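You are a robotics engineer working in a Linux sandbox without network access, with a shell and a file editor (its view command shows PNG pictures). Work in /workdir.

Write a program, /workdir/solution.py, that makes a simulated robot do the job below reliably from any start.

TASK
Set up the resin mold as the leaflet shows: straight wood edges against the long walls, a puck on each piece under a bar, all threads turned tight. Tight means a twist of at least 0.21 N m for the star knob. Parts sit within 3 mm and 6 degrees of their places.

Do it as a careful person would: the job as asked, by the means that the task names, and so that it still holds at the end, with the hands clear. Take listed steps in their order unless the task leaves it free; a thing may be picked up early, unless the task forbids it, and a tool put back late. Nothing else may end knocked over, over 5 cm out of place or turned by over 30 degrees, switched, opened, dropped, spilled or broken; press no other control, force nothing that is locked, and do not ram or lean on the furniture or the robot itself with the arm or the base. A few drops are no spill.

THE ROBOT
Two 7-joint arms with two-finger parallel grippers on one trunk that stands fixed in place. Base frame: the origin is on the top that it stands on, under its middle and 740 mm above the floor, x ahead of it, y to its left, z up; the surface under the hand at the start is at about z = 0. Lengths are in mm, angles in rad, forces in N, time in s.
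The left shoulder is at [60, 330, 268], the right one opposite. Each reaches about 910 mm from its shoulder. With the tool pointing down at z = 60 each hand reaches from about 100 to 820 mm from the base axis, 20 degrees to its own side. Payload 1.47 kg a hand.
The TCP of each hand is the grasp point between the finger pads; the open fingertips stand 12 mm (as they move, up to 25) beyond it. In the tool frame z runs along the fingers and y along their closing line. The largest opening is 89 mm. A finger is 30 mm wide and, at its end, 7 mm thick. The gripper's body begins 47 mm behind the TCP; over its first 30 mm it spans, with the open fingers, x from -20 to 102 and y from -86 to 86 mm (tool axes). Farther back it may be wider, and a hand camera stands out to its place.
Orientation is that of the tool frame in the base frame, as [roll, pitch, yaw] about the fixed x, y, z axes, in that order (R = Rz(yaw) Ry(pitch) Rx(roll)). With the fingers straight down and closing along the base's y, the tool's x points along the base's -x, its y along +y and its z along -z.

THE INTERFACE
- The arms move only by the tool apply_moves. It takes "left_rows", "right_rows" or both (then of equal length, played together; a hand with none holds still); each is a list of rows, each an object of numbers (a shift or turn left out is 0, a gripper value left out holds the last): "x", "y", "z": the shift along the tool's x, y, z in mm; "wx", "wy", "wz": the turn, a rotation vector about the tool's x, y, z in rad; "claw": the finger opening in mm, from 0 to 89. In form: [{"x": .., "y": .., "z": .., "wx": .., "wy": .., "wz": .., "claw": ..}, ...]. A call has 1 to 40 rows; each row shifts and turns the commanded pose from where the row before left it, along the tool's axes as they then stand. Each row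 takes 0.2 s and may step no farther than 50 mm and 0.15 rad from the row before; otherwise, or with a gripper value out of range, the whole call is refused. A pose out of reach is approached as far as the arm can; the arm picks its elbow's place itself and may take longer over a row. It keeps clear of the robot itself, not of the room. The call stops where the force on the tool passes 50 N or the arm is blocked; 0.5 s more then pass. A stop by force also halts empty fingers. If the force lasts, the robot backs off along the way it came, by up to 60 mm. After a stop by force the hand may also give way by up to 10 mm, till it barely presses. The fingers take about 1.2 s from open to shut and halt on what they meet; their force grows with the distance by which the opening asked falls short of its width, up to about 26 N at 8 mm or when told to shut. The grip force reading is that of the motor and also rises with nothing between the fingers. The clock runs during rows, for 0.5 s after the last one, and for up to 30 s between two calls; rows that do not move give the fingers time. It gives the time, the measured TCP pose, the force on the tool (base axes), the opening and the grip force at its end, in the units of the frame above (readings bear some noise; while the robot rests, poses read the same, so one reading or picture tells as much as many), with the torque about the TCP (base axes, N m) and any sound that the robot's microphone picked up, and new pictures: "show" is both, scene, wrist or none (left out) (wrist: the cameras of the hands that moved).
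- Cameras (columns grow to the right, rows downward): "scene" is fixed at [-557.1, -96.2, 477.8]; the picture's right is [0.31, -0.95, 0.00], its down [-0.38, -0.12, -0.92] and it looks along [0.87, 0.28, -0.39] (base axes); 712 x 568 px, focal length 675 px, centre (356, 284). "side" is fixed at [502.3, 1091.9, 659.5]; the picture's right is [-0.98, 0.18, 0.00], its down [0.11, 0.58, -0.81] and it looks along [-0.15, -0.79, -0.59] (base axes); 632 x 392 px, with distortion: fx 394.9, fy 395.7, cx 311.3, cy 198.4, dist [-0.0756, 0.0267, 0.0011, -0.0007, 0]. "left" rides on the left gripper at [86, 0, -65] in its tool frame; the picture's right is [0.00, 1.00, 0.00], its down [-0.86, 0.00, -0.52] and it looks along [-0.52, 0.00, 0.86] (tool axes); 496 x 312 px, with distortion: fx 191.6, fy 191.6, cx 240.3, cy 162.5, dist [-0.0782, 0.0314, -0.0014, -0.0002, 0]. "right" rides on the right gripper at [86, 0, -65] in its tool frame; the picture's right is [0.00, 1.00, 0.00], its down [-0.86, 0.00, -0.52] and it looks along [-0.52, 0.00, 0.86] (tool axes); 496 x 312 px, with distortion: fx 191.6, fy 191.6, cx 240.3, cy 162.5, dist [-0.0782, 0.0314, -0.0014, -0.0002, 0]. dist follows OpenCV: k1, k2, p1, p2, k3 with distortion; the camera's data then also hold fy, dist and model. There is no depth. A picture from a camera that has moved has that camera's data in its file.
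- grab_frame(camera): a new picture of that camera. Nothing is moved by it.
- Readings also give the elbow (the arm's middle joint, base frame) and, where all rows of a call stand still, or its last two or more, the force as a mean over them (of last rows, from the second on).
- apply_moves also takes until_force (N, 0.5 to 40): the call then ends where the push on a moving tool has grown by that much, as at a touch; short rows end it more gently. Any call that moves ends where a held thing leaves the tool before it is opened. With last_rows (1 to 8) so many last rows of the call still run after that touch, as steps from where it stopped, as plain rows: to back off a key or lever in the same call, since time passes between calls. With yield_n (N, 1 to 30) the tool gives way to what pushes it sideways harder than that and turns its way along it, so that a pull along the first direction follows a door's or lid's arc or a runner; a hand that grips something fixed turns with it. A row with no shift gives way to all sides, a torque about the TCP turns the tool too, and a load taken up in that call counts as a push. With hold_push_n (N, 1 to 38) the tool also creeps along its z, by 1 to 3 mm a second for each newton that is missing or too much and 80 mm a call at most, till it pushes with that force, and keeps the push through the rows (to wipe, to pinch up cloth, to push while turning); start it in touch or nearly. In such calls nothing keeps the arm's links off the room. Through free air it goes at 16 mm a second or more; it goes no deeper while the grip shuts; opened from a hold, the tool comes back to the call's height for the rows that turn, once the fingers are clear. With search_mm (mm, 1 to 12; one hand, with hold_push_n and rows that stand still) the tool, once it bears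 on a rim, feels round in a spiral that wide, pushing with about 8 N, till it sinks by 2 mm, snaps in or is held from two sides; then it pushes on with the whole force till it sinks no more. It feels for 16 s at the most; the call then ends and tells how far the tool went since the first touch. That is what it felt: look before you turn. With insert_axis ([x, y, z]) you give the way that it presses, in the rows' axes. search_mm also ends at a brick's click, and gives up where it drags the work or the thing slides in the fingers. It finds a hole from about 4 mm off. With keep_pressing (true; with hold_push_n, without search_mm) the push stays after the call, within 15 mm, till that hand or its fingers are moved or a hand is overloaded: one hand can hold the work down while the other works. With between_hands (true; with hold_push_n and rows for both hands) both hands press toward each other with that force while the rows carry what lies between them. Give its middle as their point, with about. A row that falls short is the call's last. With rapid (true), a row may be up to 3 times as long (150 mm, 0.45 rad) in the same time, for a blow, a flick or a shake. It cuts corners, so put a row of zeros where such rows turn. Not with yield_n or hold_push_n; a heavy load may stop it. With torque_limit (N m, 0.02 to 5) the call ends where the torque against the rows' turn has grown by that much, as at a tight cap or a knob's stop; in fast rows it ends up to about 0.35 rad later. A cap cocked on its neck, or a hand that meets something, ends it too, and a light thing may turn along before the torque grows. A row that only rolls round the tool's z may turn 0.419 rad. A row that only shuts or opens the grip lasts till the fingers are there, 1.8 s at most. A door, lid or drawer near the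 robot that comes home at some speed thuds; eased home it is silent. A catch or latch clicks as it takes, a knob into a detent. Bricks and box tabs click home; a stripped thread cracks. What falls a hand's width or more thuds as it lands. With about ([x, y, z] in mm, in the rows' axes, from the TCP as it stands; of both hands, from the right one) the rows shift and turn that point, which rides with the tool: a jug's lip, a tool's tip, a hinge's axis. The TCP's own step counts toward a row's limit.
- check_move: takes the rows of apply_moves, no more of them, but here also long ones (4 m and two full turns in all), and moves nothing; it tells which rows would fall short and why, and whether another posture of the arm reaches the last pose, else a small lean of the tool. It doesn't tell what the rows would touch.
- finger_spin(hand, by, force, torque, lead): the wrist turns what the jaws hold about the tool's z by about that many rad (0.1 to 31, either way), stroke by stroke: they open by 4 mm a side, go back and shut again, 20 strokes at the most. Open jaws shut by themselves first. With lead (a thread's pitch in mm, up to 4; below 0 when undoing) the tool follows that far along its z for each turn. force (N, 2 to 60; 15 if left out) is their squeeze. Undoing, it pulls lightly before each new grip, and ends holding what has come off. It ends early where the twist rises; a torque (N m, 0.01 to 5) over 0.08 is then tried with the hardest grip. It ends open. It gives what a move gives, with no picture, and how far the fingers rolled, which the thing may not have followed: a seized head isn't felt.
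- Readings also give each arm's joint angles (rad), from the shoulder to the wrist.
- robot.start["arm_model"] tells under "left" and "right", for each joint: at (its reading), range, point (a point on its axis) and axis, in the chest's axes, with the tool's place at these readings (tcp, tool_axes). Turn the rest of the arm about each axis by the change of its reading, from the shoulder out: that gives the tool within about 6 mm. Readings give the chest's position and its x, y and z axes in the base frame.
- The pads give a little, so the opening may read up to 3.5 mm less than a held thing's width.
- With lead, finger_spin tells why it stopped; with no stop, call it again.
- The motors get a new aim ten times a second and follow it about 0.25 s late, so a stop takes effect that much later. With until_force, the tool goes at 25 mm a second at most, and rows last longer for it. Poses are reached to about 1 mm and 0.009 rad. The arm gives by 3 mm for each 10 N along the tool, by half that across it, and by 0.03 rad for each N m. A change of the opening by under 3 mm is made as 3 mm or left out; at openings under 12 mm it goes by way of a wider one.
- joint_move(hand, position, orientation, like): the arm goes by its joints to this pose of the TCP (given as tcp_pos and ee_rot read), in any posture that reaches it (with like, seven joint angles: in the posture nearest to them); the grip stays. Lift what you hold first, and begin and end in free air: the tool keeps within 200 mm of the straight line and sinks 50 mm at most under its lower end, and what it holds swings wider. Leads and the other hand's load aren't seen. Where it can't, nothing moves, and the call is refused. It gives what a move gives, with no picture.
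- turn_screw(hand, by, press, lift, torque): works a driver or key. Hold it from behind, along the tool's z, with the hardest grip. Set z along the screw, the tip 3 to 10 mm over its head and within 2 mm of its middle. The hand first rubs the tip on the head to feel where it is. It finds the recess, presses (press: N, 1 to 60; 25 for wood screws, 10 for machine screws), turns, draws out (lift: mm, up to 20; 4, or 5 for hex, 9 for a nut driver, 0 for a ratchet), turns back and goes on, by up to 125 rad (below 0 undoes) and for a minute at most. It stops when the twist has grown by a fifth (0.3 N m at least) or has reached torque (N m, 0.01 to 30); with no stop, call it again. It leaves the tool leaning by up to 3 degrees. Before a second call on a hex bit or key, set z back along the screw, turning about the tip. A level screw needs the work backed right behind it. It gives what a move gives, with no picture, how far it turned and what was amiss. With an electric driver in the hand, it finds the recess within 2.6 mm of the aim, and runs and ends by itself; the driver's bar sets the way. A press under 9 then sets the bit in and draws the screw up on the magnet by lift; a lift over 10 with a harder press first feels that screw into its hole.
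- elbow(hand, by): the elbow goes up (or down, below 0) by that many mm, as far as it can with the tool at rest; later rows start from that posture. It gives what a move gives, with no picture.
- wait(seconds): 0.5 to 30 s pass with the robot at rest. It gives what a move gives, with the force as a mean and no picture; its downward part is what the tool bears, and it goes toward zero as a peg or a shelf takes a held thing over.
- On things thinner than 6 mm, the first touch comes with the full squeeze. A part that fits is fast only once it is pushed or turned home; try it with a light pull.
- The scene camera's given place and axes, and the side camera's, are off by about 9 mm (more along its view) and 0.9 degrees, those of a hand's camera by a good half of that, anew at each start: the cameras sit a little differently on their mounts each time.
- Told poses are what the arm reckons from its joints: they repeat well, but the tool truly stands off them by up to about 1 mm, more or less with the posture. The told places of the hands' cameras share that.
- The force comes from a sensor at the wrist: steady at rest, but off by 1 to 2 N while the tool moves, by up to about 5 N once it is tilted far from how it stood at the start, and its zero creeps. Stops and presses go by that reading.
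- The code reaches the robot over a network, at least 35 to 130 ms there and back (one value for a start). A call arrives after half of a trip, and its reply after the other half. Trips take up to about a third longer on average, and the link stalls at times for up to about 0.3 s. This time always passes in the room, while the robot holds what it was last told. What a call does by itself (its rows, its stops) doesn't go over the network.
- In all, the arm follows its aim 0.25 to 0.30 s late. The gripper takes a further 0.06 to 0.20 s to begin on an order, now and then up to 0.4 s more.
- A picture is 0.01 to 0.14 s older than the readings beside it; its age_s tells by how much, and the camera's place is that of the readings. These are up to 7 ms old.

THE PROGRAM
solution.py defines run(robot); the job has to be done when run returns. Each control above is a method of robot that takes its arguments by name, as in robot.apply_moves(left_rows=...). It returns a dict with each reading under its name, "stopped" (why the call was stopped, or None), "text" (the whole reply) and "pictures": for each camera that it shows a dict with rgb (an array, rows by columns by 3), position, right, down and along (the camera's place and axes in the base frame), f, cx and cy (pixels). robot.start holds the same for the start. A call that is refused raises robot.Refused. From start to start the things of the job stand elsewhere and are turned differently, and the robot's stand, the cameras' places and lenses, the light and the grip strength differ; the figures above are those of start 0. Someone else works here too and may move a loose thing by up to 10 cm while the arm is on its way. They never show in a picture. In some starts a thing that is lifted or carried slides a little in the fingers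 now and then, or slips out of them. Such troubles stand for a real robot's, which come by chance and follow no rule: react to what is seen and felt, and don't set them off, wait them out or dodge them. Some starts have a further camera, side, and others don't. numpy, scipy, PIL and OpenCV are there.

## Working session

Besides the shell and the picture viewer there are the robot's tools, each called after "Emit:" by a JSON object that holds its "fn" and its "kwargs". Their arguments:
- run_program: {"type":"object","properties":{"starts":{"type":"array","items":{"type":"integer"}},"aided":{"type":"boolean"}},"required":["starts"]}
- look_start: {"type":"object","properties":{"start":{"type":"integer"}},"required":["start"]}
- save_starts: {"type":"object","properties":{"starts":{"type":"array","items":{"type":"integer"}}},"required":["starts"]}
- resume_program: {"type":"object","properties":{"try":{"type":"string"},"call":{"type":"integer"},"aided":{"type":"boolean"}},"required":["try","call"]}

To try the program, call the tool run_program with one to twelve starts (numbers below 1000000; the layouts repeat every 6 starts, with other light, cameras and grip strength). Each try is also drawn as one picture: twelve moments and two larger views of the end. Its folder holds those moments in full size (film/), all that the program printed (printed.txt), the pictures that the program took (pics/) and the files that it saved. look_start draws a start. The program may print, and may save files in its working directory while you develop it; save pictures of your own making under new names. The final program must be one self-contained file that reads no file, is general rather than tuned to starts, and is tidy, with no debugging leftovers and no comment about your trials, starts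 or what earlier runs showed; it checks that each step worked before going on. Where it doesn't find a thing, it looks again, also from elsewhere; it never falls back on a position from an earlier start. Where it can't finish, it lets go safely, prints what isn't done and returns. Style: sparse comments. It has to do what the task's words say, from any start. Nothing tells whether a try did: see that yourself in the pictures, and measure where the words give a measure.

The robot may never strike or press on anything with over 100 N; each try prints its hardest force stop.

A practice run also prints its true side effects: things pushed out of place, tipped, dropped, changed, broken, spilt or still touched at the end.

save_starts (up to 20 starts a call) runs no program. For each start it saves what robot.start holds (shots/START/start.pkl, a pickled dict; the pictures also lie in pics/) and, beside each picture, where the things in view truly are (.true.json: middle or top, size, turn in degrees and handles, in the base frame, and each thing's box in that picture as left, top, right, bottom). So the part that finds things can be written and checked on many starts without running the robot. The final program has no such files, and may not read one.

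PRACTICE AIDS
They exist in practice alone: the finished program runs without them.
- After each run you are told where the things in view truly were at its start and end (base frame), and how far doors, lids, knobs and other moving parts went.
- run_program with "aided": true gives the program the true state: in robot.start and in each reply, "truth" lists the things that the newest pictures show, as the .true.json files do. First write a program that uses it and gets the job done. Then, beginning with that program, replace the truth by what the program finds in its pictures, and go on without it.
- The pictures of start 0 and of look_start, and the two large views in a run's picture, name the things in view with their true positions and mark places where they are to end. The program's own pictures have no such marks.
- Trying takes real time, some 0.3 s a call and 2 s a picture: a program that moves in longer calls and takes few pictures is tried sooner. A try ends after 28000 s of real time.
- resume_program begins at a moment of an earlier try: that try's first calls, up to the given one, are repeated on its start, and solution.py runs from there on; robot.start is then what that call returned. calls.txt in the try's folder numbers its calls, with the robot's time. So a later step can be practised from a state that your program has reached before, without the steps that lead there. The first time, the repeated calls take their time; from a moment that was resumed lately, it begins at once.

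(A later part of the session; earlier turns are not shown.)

Emit:
{"fn": "run_program", "kwargs": {"starts": [74,75,76,77,78,79]}}

```text
start 74: the program ran to its end; ended at 1476 s after 704 calls; force stops 0; side effects: none; picture: runs/030_start74/film.png
truly, at the start (base frame, mm): mold base middle [371.0, 217.0, 40.0], turned -137.0 degrees; long wall middle [525.0, 508.0, 20.0], turned -150.0 degrees; long wall middle [598.0, 484.0, 20.0], turned -134.0 degrees; cross wall middle [554.0, 381.0, 20.0], turned -46.0 degrees; cross wall middle [629.0, 331.0, 20.0], turned -54.0 degrees; cross wall middle [706.0, 505.0, 20.0], turned -49.0 degrees; walnut piece middle [137.0, 189.0, 12.0], turned -133.0 degrees; red puck middle [297.0, -109.0, 8.0], turned -169.0 degrees; walnut piece middle [33.0, 186.0, 12.0], turned -120.0 degrees; red puck middle [106.0, -127.0, 8.0], turned -166.0 degrees; maple piece middle [187.0, 61.0, 12.0], turned -134.0 degrees; red puck middle [272.0, -153.0, 8.0], turned -133.0 degrees; maple piece middle [83.0, -69.0, 12.0], turned -132.0 degrees; red puck middle [189.0, -144.0, 8.0], turned -160.0 degrees; clamp bar middle [247.0, -8.0, 5.0], turned -47.0 degrees; clamp bar middle [273.0, -42.0, 5.0], turned -45.0 degrees
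truly, at the end (base frame, mm): mold base middle [371.0, 216.0, 40.0], turned -137.0 degrees; long wall middle [325.0, 267.0, 35.0], turned -137.0 degrees; long wall middle [417.0, 167.0, 35.0], turned 43.0 degrees; cross wall middle [454.0, 293.0, 35.0], turned 43.0 degrees; cross wall middle [372.0, 216.0, 35.0], turned 43.0 degrees; cross wall middle [289.0, 140.0, 35.0], turned -137.0 degrees; walnut piece middle [304.0, 206.0, 27.0], turned -138.0 degrees; red puck middle [304.0, 209.0, 47.0], turned -6.0 degrees; walnut piece middle [386.0, 281.0, 27.0], turned -137.0 degrees; red puck middle [440.0, 225.0, 47.0], turned -33.0 degrees; maple piece middle [437.0, 227.0, 27.0], turned 43.0 degrees; red puck middle [358.0, 148.0, 47.0], turned 60.0 degrees; maple piece middle [355.0, 150.0, 27.0], turned 43.0 degrees; red puck middle [385.0, 284.0, 47.0], turned 3.0 degrees; clamp bar middle [413.0, 254.0, 60.0], turned 43.0 degrees; clamp bar middle [330.0, 177.0, 60.0], turned -138.0 degrees
Trying again: the right arm finds no free way
The mold is set up.
calls 704 time 1476

start 75: the program ran to its end; ended at 1414 s after 650 calls; force stops 0; side effects: none; picture: runs/030_start75/film.png
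truly, at the start (base frame, mm): mold base middle [440.0, -156.0, 40.0], turned -40.0 degrees; long wall middle [119.0, -5.0, 20.0], turned -50.0 degrees; long wall middle [159.0, 48.0, 20.0], turned -49.0 degrees; cross wall middle [271.0, 5.0, 20.0], turned 45.0 degrees; cross wall middle [267.0, 59.0, 20.0], turned 42.0 degrees; cross wall middle [159.0, 116.0, 20.0], turned 50.0 degrees; walnut piece middle [432.0, -466.0, 12.0], turned -46.0 degrees; red puck middle [804.0, -346.0, 8.0], turned -61.0 degrees; walnut piece middle [616.0, -542.0, 12.0], turned -7.0 degrees; red puck middle [785.0, -500.0, 8.0], turned -17.0 degrees; maple piece middle [563.0, -375.0, 12.0], turned -45.0 degrees; red puck middle [730.0, -431.0, 8.0], turned -10.0 degrees; maple piece middle [664.0, -462.0, 12.0], turned -49.0 degrees; red puck middle [868.0, -420.0, 8.0], turned -33.0 degrees; clamp bar middle [647.0, -344.0, 5.0], turned 35.0 degrees; clamp bar middle [691.0, -285.0, 5.0], turned 48.0 degrees
truly, at the end (base frame, mm): mold base middle [439.0, -157.0, 40.0], turned -41.0 degrees; long wall middle [394.0, -208.0, 35.0], turned -42.0 degrees; long wall middle [485.0, -106.0, 35.0], turned 138.0 degrees; cross wall middle [524.0, -232.0, 35.0], turned -42.0 degrees; cross wall middle [439.0, -157.0, 35.0], turned -41.0 degrees; cross wall middle [356.0, -82.0, 35.0], turned 138.0 degrees; walnut piece middle [373.0, -147.0, 27.0], turned -42.0 degrees; red puck middle [424.0, -90.0, 47.0], turned -13.0 degrees; walnut piece middle [457.0, -223.0, 27.0], turned -42.0 degrees; red puck middle [454.0, -224.0, 47.0], turned -148.0 degrees; maple piece middle [423.0, -92.0, 27.0], turned 138.0 degrees; red puck middle [509.0, -164.0, 47.0], turned 38.0 degrees;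 maple piece middle [507.0, -167.0, 27.0], turned 138.0 degrees; red puck middle [371.0, -149.0, 47.0], turned -164.0 degrees; clamp bar middle [398.0, -120.0, 60.0], turned 138.0 degrees; clamp bar middle [482.0, -194.0, 60.0], turned 138.0 degrees
The mold is set up.
calls 650 time 1414

start 76: the program ran to its end; ended at 1408 s after 669 calls; force stops 0; side effects: none; picture: runs/030_start76/film.png
truly, at the start (base frame, mm): mold base middle [374.0, 197.0, 40.0], turned -134.0 degrees; long wall middle [498.0, 518.0, 20.0], turned -154.0 degrees; long wall middle [590.0, 477.0, 20.0], turned -133.0 degrees; cross wall middle [556.0, 374.0, 20.0], turned -43.0 degrees; cross wall middle [655.0, 332.0, 20.0], turned -60.0 degrees; cross wall middle [744.0, 455.0, 20.0], turned -61.0 degrees; walnut piece middle [143.0, 178.0, 12.0], turned -155.0 degrees; red puck middle [203.0, -180.0, 8.0], turned -119.0 degrees; walnut piece middle [24.0, 116.0, 12.0], turned -137.0 degrees; red puck middle [26.0, -94.0, 8.0], turned -157.0 degrees; maple piece middle [213.0, 59.0, 12.0], turned -134.0 degrees; red puck middle [324.0, -125.0, 8.0], turned -111.0 degrees; maple piece middle [101.0, -29.0, 12.0], turned -133.0 degrees; red puck middle [77.0, -146.0, 8.0], turned -106.0 degrees; clamp bar middle [229.0, -12.0, 5.0], turned -36.0 degrees; clamp bar middle [280.0, -64.0, 5.0], turned -44.0 degrees
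truly, at the end (base frame, mm): mold base middle [372.0, 196.0, 40.0], turned -135.0 degrees; long wall middle [322.0, 244.0, 35.0], turned -135.0 degrees; long wall middle [420.0, 148.0, 35.0], turned 45.0 degrees; cross wall middle [450.0, 276.0, 35.0], turned -135.0 degrees; cross wall middle [372.0, 196.0, 35.0], turned -134.0 degrees; cross wall middle [293.0, 115.0, 35.0], turned -135.0 degrees; walnut piece middle [304.0, 182.0, 27.0], turned -135.0 degrees; red puck middle [439.0, 207.0, 47.0], turned -104.0 degrees; walnut piece middle [384.0, 261.0, 27.0], turned -135.0 degrees; red puck middle [383.0, 264.0, 47.0], turned -172.0 degrees; maple piece middle [437.0, 210.0, 27.0], turned 45.0 degrees; red puck middle [303.0, 186.0, 47.0], turned 54.0 degrees; maple piece middle [358.0, 129.0, 27.0], turned 45.0 degrees; red puck middle [360.0, 128.0, 47.0], turned -122.0 degrees; clamp bar middle [410.0, 236.0, 60.0], turned 46.0 degrees; clamp bar middle [333.0, 156.0, 60.0], turned -135.0 degrees
The mold is set up.
calls 669 time 1408

start 77: the program ran to its end; ended at 1401 s after 693 calls; force stops 0; side effects: none; picture: runs/030_start77/film.png
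truly, at the start (base frame, mm): mold base middle [380.0, 162.0, 40.0], turned -133.0 degrees; long wall middle [518.0, 485.0, 20.0], turned -118.0 degrees; long wall middle [581.0, 412.0, 20.0], turned -137.0 degrees; cross wall middle [567.0, 301.0, 20.0], turned -37.0 degrees; cross wall middle [579.0, 166.0, 20.0], turned -57.0 degrees; cross wall middle [694.0, 309.0, 20.0], turned -62.0 degrees; walnut piece middle [81.0, 147.0, 12.0], turned -117.0 degrees; red puck middle [161.0, -155.0, 8.0], turned -140.0 degrees; walnut piece middle [146.0, 39.0, 12.0], turned -147.0 degrees; red puck middle [96.0, -212.0, 8.0], turned -113.0 degrees; maple piece middle [224.0, 13.0, 12.0], turned -142.0 degrees; red puck middle [263.0, -261.0, 8.0], turned -102.0 degrees; maple piece middle [77.0, -117.0, 12.0], turned -120.0 degrees; red puck middle [206.0, -283.0, 8.0], turned -113.0 degrees; clamp bar middle [242.0, -68.0, 5.0], turned -37.0 degrees; clamp bar middle [346.0, -83.0, 5.0], turned -50.0 degrees
truly, at the end (base frame, mm): mold base middle [379.0, 161.0, 40.0], turned -132.0 degrees; long wall middle [428.0, 115.0, 35.0], turned 48.0 degrees; long wall middle [327.0, 207.0, 35.0], turned -132.0 degrees; cross wall middle [378.0, 160.0, 35.0], turned -132.0 degrees; cross wall middle [454.0, 244.0, 35.0], turned -132.0 degrees; cross wall middle [301.0, 79.0, 35.0], turned -133.0 degrees; walnut piece middle [312.0, 144.0, 27.0], turned -133.0 degrees; red puck middle [371.0, 91.0, 47.0], turned -2.0 degrees; walnut piece middle [388.0, 227.0, 27.0], turned -133.0 degrees; red puck middle [311.0, 148.0, 47.0], turned 86.0 degrees; maple piece middle [367.0, 94.0, 27.0], turned 47.0 degrees; red puck middle [447.0, 174.0, 47.0], turned -115.0 degrees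; maple piece middle [443.0, 176.0, 27.0], turned 48.0 degrees; red puck middle [387.0, 228.0, 47.0], turned -125.0 degrees; clamp bar middle [416.0, 202.0, 60.0], turned -132.0 degrees; clamp bar middle [341.0, 119.0, 60.0], turned 48.0 degrees
Trying again: the maple piece is not where it was
The mold is set up.
calls 693 time 1401

start 78: the program ran to its end; ended at 1664 s after 793 calls; force stops 0; side effects: none; picture: runs/030_start78/film.png
truly, at the start (base frame, mm): mold base middle [388.0, 201.0, 40.0], turned -129.0 degrees; long wall middle [524.0, 534.0, 20.0], turned -112.0 degrees; long wall middle [573.0, 452.0, 20.0], turned -135.0 degrees; cross wall middle [576.0, 360.0, 20.0], turned -60.0 degrees; cross wall middle [615.0, 318.0, 20.0], turned -57.0 degrees; cross wall middle [772.0, 396.0, 20.0], turned -14.0 degrees; walnut piece middle [139.0, 281.0, 12.0], turned -133.0 degrees; red puck middle [289.0, -127.0, 8.0], turned -123.0 degrees; walnut piece middle [80.0, 147.0, 12.0], turned -121.0 degrees; red puck middle [46.0, -141.0, 8.0], turned -111.0 degrees; maple piece middle [186.0, 60.0, 12.0], turned -142.0 degrees; red puck middle [228.0, -180.0, 8.0], turned -121.0 degrees; maple piece middle [89.0, -43.0, 12.0], turned -138.0 degrees; red puck middle [306.0, -202.0, 8.0], turned -142.0 degrees; clamp bar middle [237.0, -8.0, 5.0], turned -51.0 degrees; clamp bar middle [273.0, -42.0, 5.0], turned -45.0 degrees
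truly, at the end (base frame, mm): mold base middle [389.0, 201.0, 40.0], turned -129.0 degrees; long wall middle [443.0, 159.0, 35.0], turned 51.0 degrees; long wall middle [337.0, 244.0, 35.0], turned -129.0 degrees; cross wall middle [461.0, 289.0, 35.0], turned -129.0 degrees; cross wall middle [390.0, 201.0, 35.0], turned -129.0 degrees; cross wall middle [319.0, 114.0, 35.0], turned -129.0 degrees; walnut piece middle [396.0, 268.0, 27.0], turned -129.0 degrees; red puck middle [394.0, 270.0, 47.0], turned 45.0 degrees; walnut piece middle [325.0, 181.0, 27.0], turned -129.0 degrees; red puck middle [457.0, 219.0, 47.0], turned 30.0 degrees; maple piece middle [454.0, 221.0, 27.0], turned 51.0 degrees; red puck middle [322.0, 184.0, 47.0], turned 110.0 degrees; maple piece middle [383.0, 134.0, 27.0], turned 51.0 degrees; red puck middle [386.0, 132.0, 47.0], turned -62.0 degrees; clamp bar middle [425.0, 245.0, 60.0], turned -129.0 degrees; clamp bar middle [355.0, 158.0, 60.0], turned 51.0 degrees
Trying again: the walnut piece is not where it was
Trying again: the right arm cannot go on: it found no way there; nothing moved
The mold is set up.
calls 793 time 1664

start 79: the program ran to its end; ended at 1540 s after 754 calls; force stops 0; side effects: none; picture: runs/030_start79/film.png
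truly, at the start (base frame, mm): mold base middle [384.0, 144.0, 40.0], turned -139.0 degrees; long wall middle [470.0, 461.0, 20.0], turned -103.0 degrees; long wall middle [576.0, 396.0, 20.0], turned -131.0 degrees; cross wall middle [567.0, 288.0, 20.0], turned -31.0 degrees; cross wall middle [611.0, 233.0, 20.0], turned -38.0 degrees; cross wall middle [765.0, 349.0, 20.0], turned -21.0 degrees; walnut piece middle [92.0, 153.0, 12.0], turned -150.0 degrees; red puck middle [253.0, -223.0, 8.0], turned -141.0 degrees; walnut piece middle [143.0, 53.0, 12.0], turned -167.0 degrees; red puck middle [114.0, -189.0, 8.0], turned -150.0 degrees; maple piece middle [200.0, -10.0, 12.0], turned -134.0 degrees; red puck middle [328.0, -230.0, 8.0], turned -121.0 degrees; maple piece middle [69.0, -112.0, 12.0], turned -131.0 degrees; red puck middle [136.0, -280.0, 8.0], turned -151.0 degrees; clamp bar middle [227.0, -69.0, 5.0], turned -45.0 degrees; clamp bar middle [262.0, -118.0, 5.0], turned -47.0 degrees
truly, at the end (base frame, mm): mold base middle [382.0, 145.0, 40.0], turned -138.0 degrees; long wall middle [427.0, 95.0, 35.0], turned 42.0 degrees; long wall middle [337.0, 196.0, 35.0], turned -138.0 degrees; cross wall middle [466.0, 220.0, 35.0], turned 42.0 degrees; cross wall middle [383.0, 145.0, 35.0], turned 41.0 degrees; cross wall middle [299.0, 70.0, 35.0], turned -138.0 degrees; walnut piece middle [316.0, 135.0, 27.0], turned -138.0 degrees; red puck middle [314.0, 138.0, 47.0], turned 110.0 degrees; walnut piece middle [399.0, 211.0, 27.0], turned -138.0 degrees; red puck middle [398.0, 212.0, 47.0], turned -138.0 degrees; maple piece middle [448.0, 155.0, 27.0], turned 42.0 degrees; red puck middle [450.0, 151.0, 47.0], turned -140.0 degrees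; maple piece middle [364.0, 80.0, 27.0], turned 42.0 degrees; red puck middle [368.0, 78.0, 47.0], turned 100.0 degrees; clamp bar middle [424.0, 182.0, 60.0], turned 41.0 degrees; clamp bar middle [341.0, 108.0, 60.0], turned 42.0 degrees
Trying again: the walnut piece slipped out
The mold is set up.
calls 754 time 1540
```

```bash
cd /workdir; ls runs | tail -12; grep PROBE runs/030_*/log.txt; grep -l leant runs/030*/trace.txt; wc -l src/*.py
```

```text
029_start0
029_start1
029_start2
029_start3
029_start4
029_start5
030_start74
030_start75
030_start76
030_start77
030_start78
030_start79
runs/030_start74/log.txt:c627 p131 PROBE 32.00 -0.005:0.10 -0.017:0.29 -0.031:0.21 -0.041:0.14 -0.054:0.21 -0.064:0.22 -0.076:0.13 -0.089:0.27 -0.099:0.13 -0.113:0.25 -0.124:0.12 -0.138:0.16 -0.150:0.06 -0.162:0.10
runs/030_start74/log.txt:c651 p133 PROBE 30.80 -0.003:-0.14 -0.014:0.13 -0.028:0.15 -0.040:0.18 -0.052:0.22 -0.064:0.20 -0.075:0.18 -0.091:0.17 -0.100:-0.07 -0.112:0.11 -0.120:-0.02 -0.140:0.04 -0.148:0.18 -0.157:0.19
runs/030_start74/log.txt:c676 p135 PROBE 31.20 -0.005:0.09 -0.019:0.12 -0.033:0.21 -0.040:0.23 -0.054:0.08 -0.071:0.19 -0.079:0.18 -0.094:0.17 -0.103:0.12 -0.118:0.16 -0.126:0.03 -0.145:0.02 -0.154:0.06 -0.164:0.04
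runs/030_start74/log.txt:c700 p137 PROBE 31.60 -0.007:0.13 -0.016:0.13 -0.030:0.17 -0.040:0.19 -0.058:0.14 -0.067:0.17 -0.073:0.13 -0.091:0.17 -0.098:0.20 -0.113:0.21 -0.124:0.13 -0.136:0.16 -0.152:0.20 -0.161:0.09
runs/030_start75/log.txt:c574 p127 PROBE 29.60 -0.012:0.21 -0.024:0.16 -0.035:0.31
runs/030_start75/log.txt:c598 p129 PROBE 31.60 -0.006:0.20 -0.017:0.24 -0.025:0.19 -0.039:0.19 -0.050:0.13 -0.060:0.26 -0.075:0.19 -0.087:0.27 -0.097:0.14 -0.111:0.20 -0.122:0.10 -0.137:0.10 -0.148:0.20 -0.158:0.10
runs/030_start75/log.txt:c622 p131 PROBE 31.30 -0.008:0.07 -0.020:0.12 -0.031:0.02 -0.041:0.12 -0.055:0.10 -0.066:0.00 -0.081:0.13 -0.094:0.06 -0.104:0.05 -0.115:0.10 -0.129:0.13 -0.139:0.05 -0.150:0.17 -0.162:0.14
runs/030_start75/log.txt:c646 p133 PROBE 31.60 -0.003:0.08 -0.016:0.15 -0.028:0.09 -0.040:0.08 -0.052:0.09 -0.062:0.13 -0.071:0.09 -0.083:0.10 -0.101:0.10 -0.113:0.12 -0.124:0.10 -0.134:0.11 -0.148:0.10 -0.161:0.08
runs/030_start76/log.txt:c627 p134 PROBE 31.20 -0.011:0.10 -0.021:0.10 -0.032:0.08 -0.042:0.11 -0.051:0.11 -0.069:0.13 -0.079:0.15 -0.093:0.24 -0.105:0.16 -0.116:0.11 -0.126:0.12 -0.138:0.09 -0.152:0.24 -0.163:0.08
runs/030_start76/log.txt:c640 p136 PROBE 29.50 -0.004:0.14 -0.015:0.22 -0.027:0.39
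runs/030_start76/log.txt:c652 p138 PROBE 31.20 -0.002:0.22 -0.010:0.32
runs/030_start76/log.txt:c665 p140 PROBE 29.50 -0.005:0.20 -0.014:0.13 -0.023:0.43
runs/030_start77/log.txt:c617 p135 PROBE 31.20 -0.004:0.13 -0.018:0.21 -0.032:0.10 -0.039:0.08 -0.051:0.07 -0.067:0.20 -0.079:0.05 -0.088:0.14 -0.103:0.07 -0.117:0.15 -0.128:0.09 -0.138:0.07 -0.154:0.09 -0.163:0.01
runs/030_start77/log.txt:c641 p137 PROBE 32.10 -0.003:0.12 -0.017:0.12 -0.029:0.14 -0.041:0.18 -0.054:0.10 -0.066:0.13 -0.078:0.16 -0.090:0.11 -0.104:0.18 -0.117:0.12 -0.127:0.15 -0.139:0.11 -0.153:0.08 -0.165:0.13
runs/030_start77/log.txt:c665 p139 PROBE 31.60 -0.003:0.15 -0.014:0.18 -0.028:0.20 -0.040:0.19 -0.052:0.17 -0.065:0.15 -0.077:0.17 -0.091:0.18 -0.098:0.19 -0.112:0.16 -0.126:0.11 -0.140:0.10 -0.157:0.09 -0.161:0.14
runs/030_start77/log.txt:c689 p141 PROBE 31.60 -0.005:0.20 -0.019:0.11 -0.033:0.10 -0.047:0.13 -0.056:0.11 -0.070:0.10 -0.085:0.15 -0.092:0.10 -0.107:0.11 -0.118:-0.03 -0.127:0.18 -0.143:0.11 -0.150:0.19 -0.167:0.00
runs/030_start78/log.txt:c734 p149 PROBE 29.70 -0.010:0.19 -0.023:0.03 -0.035:0.14 -0.049:0.02 -0.061:-0.03 -0.073:0.20 -0.082:0.31
runs/030_start78/log.txt:c749 p151 PROBE 29.70 -0.008:0.21 -0.019:0.25 -0.029:0.23 -0.040:0.20 -0.053:0.33
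runs/030_start78/log.txt:c765 p153 PROBE 29.70 -0.012:-0.08 -0.024:-0.06 -0.034:0.03 -0.041:0.14 -0.055:0.30 -0.066:0.35
runs/030_start78/log.txt:c789 p155 PROBE 30.40 -0.011:0.08 -0.021:0.14 -0.032:0.12 -0.042:0.08 -0.058:0.12 -0.067:0.13 -0.080:0.12 -0.091:0.17 -0.103:0.21 -0.112:0.10 -0.129:0.18 -0.138:0.15 -0.154:0.11 -0.163:0.24
runs/030_start79/log.txt:c678 p145 PROBE 31.70 -0.006:0.05 -0.019:0.03 -0.026:0.05 -0.040:0.12 -0.056:0.00 -0.063:-0.01 -0.079:0.00 -0.089:-0.05 -0.098:0.05 -0.112:0.04 -0.128:0.04 -0.137:-0.02 -0.150:-0.04 -0.161:0.05
runs/030_start79/log.txt:c702 p147 PROBE 29.40 -0.009:0.07 -0.020:0.06 -0.032:0.10 -0.046:0.05 -0.055:0.00 -0.075:0.07 -0.086:-0.02 -0.098:-0.08 -0.110:-0.06 -0.122:-0.09 -0.135:-0.18 -0.143:-0.05 -0.152:0.16 -0.164:0.12
runs/030_start79/log.txt:c726 p149 PROBE 31.40 -0.005:0.05 -0.018:0.19 -0.028:0.15 -0.042:0.23 -0.051:0.16 -0.066:0.21 -0.075:0.12 -0.091:0.18 -0.102:0.10 -0.117:0.18 -0.128:-0.01 -0.138:0.09 -0.154:0.10 -0.164:-0.05
runs/030_start79/log.txt:c750 p151 PROBE 32.00 -0.001:0.00 -0.013:0.18 -0.027:0.04 -0.038:0.18 -0.050:0.06 -0.060:0.14 -0.073:0.08 -0.087:0.07 -0.099:0.17 -0.111:0.00 -0.125:0.07 -0.137:-0.04 -0.150:0.11 -0.162:0.11
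   244 src/m1_geo.py
   131 src/m2_kin.py
   395 src/m3_vision.py
   148 src/m4_world.py
   335 src/m5_arm.py
   852 src/m6_job.py
  2105 total
```

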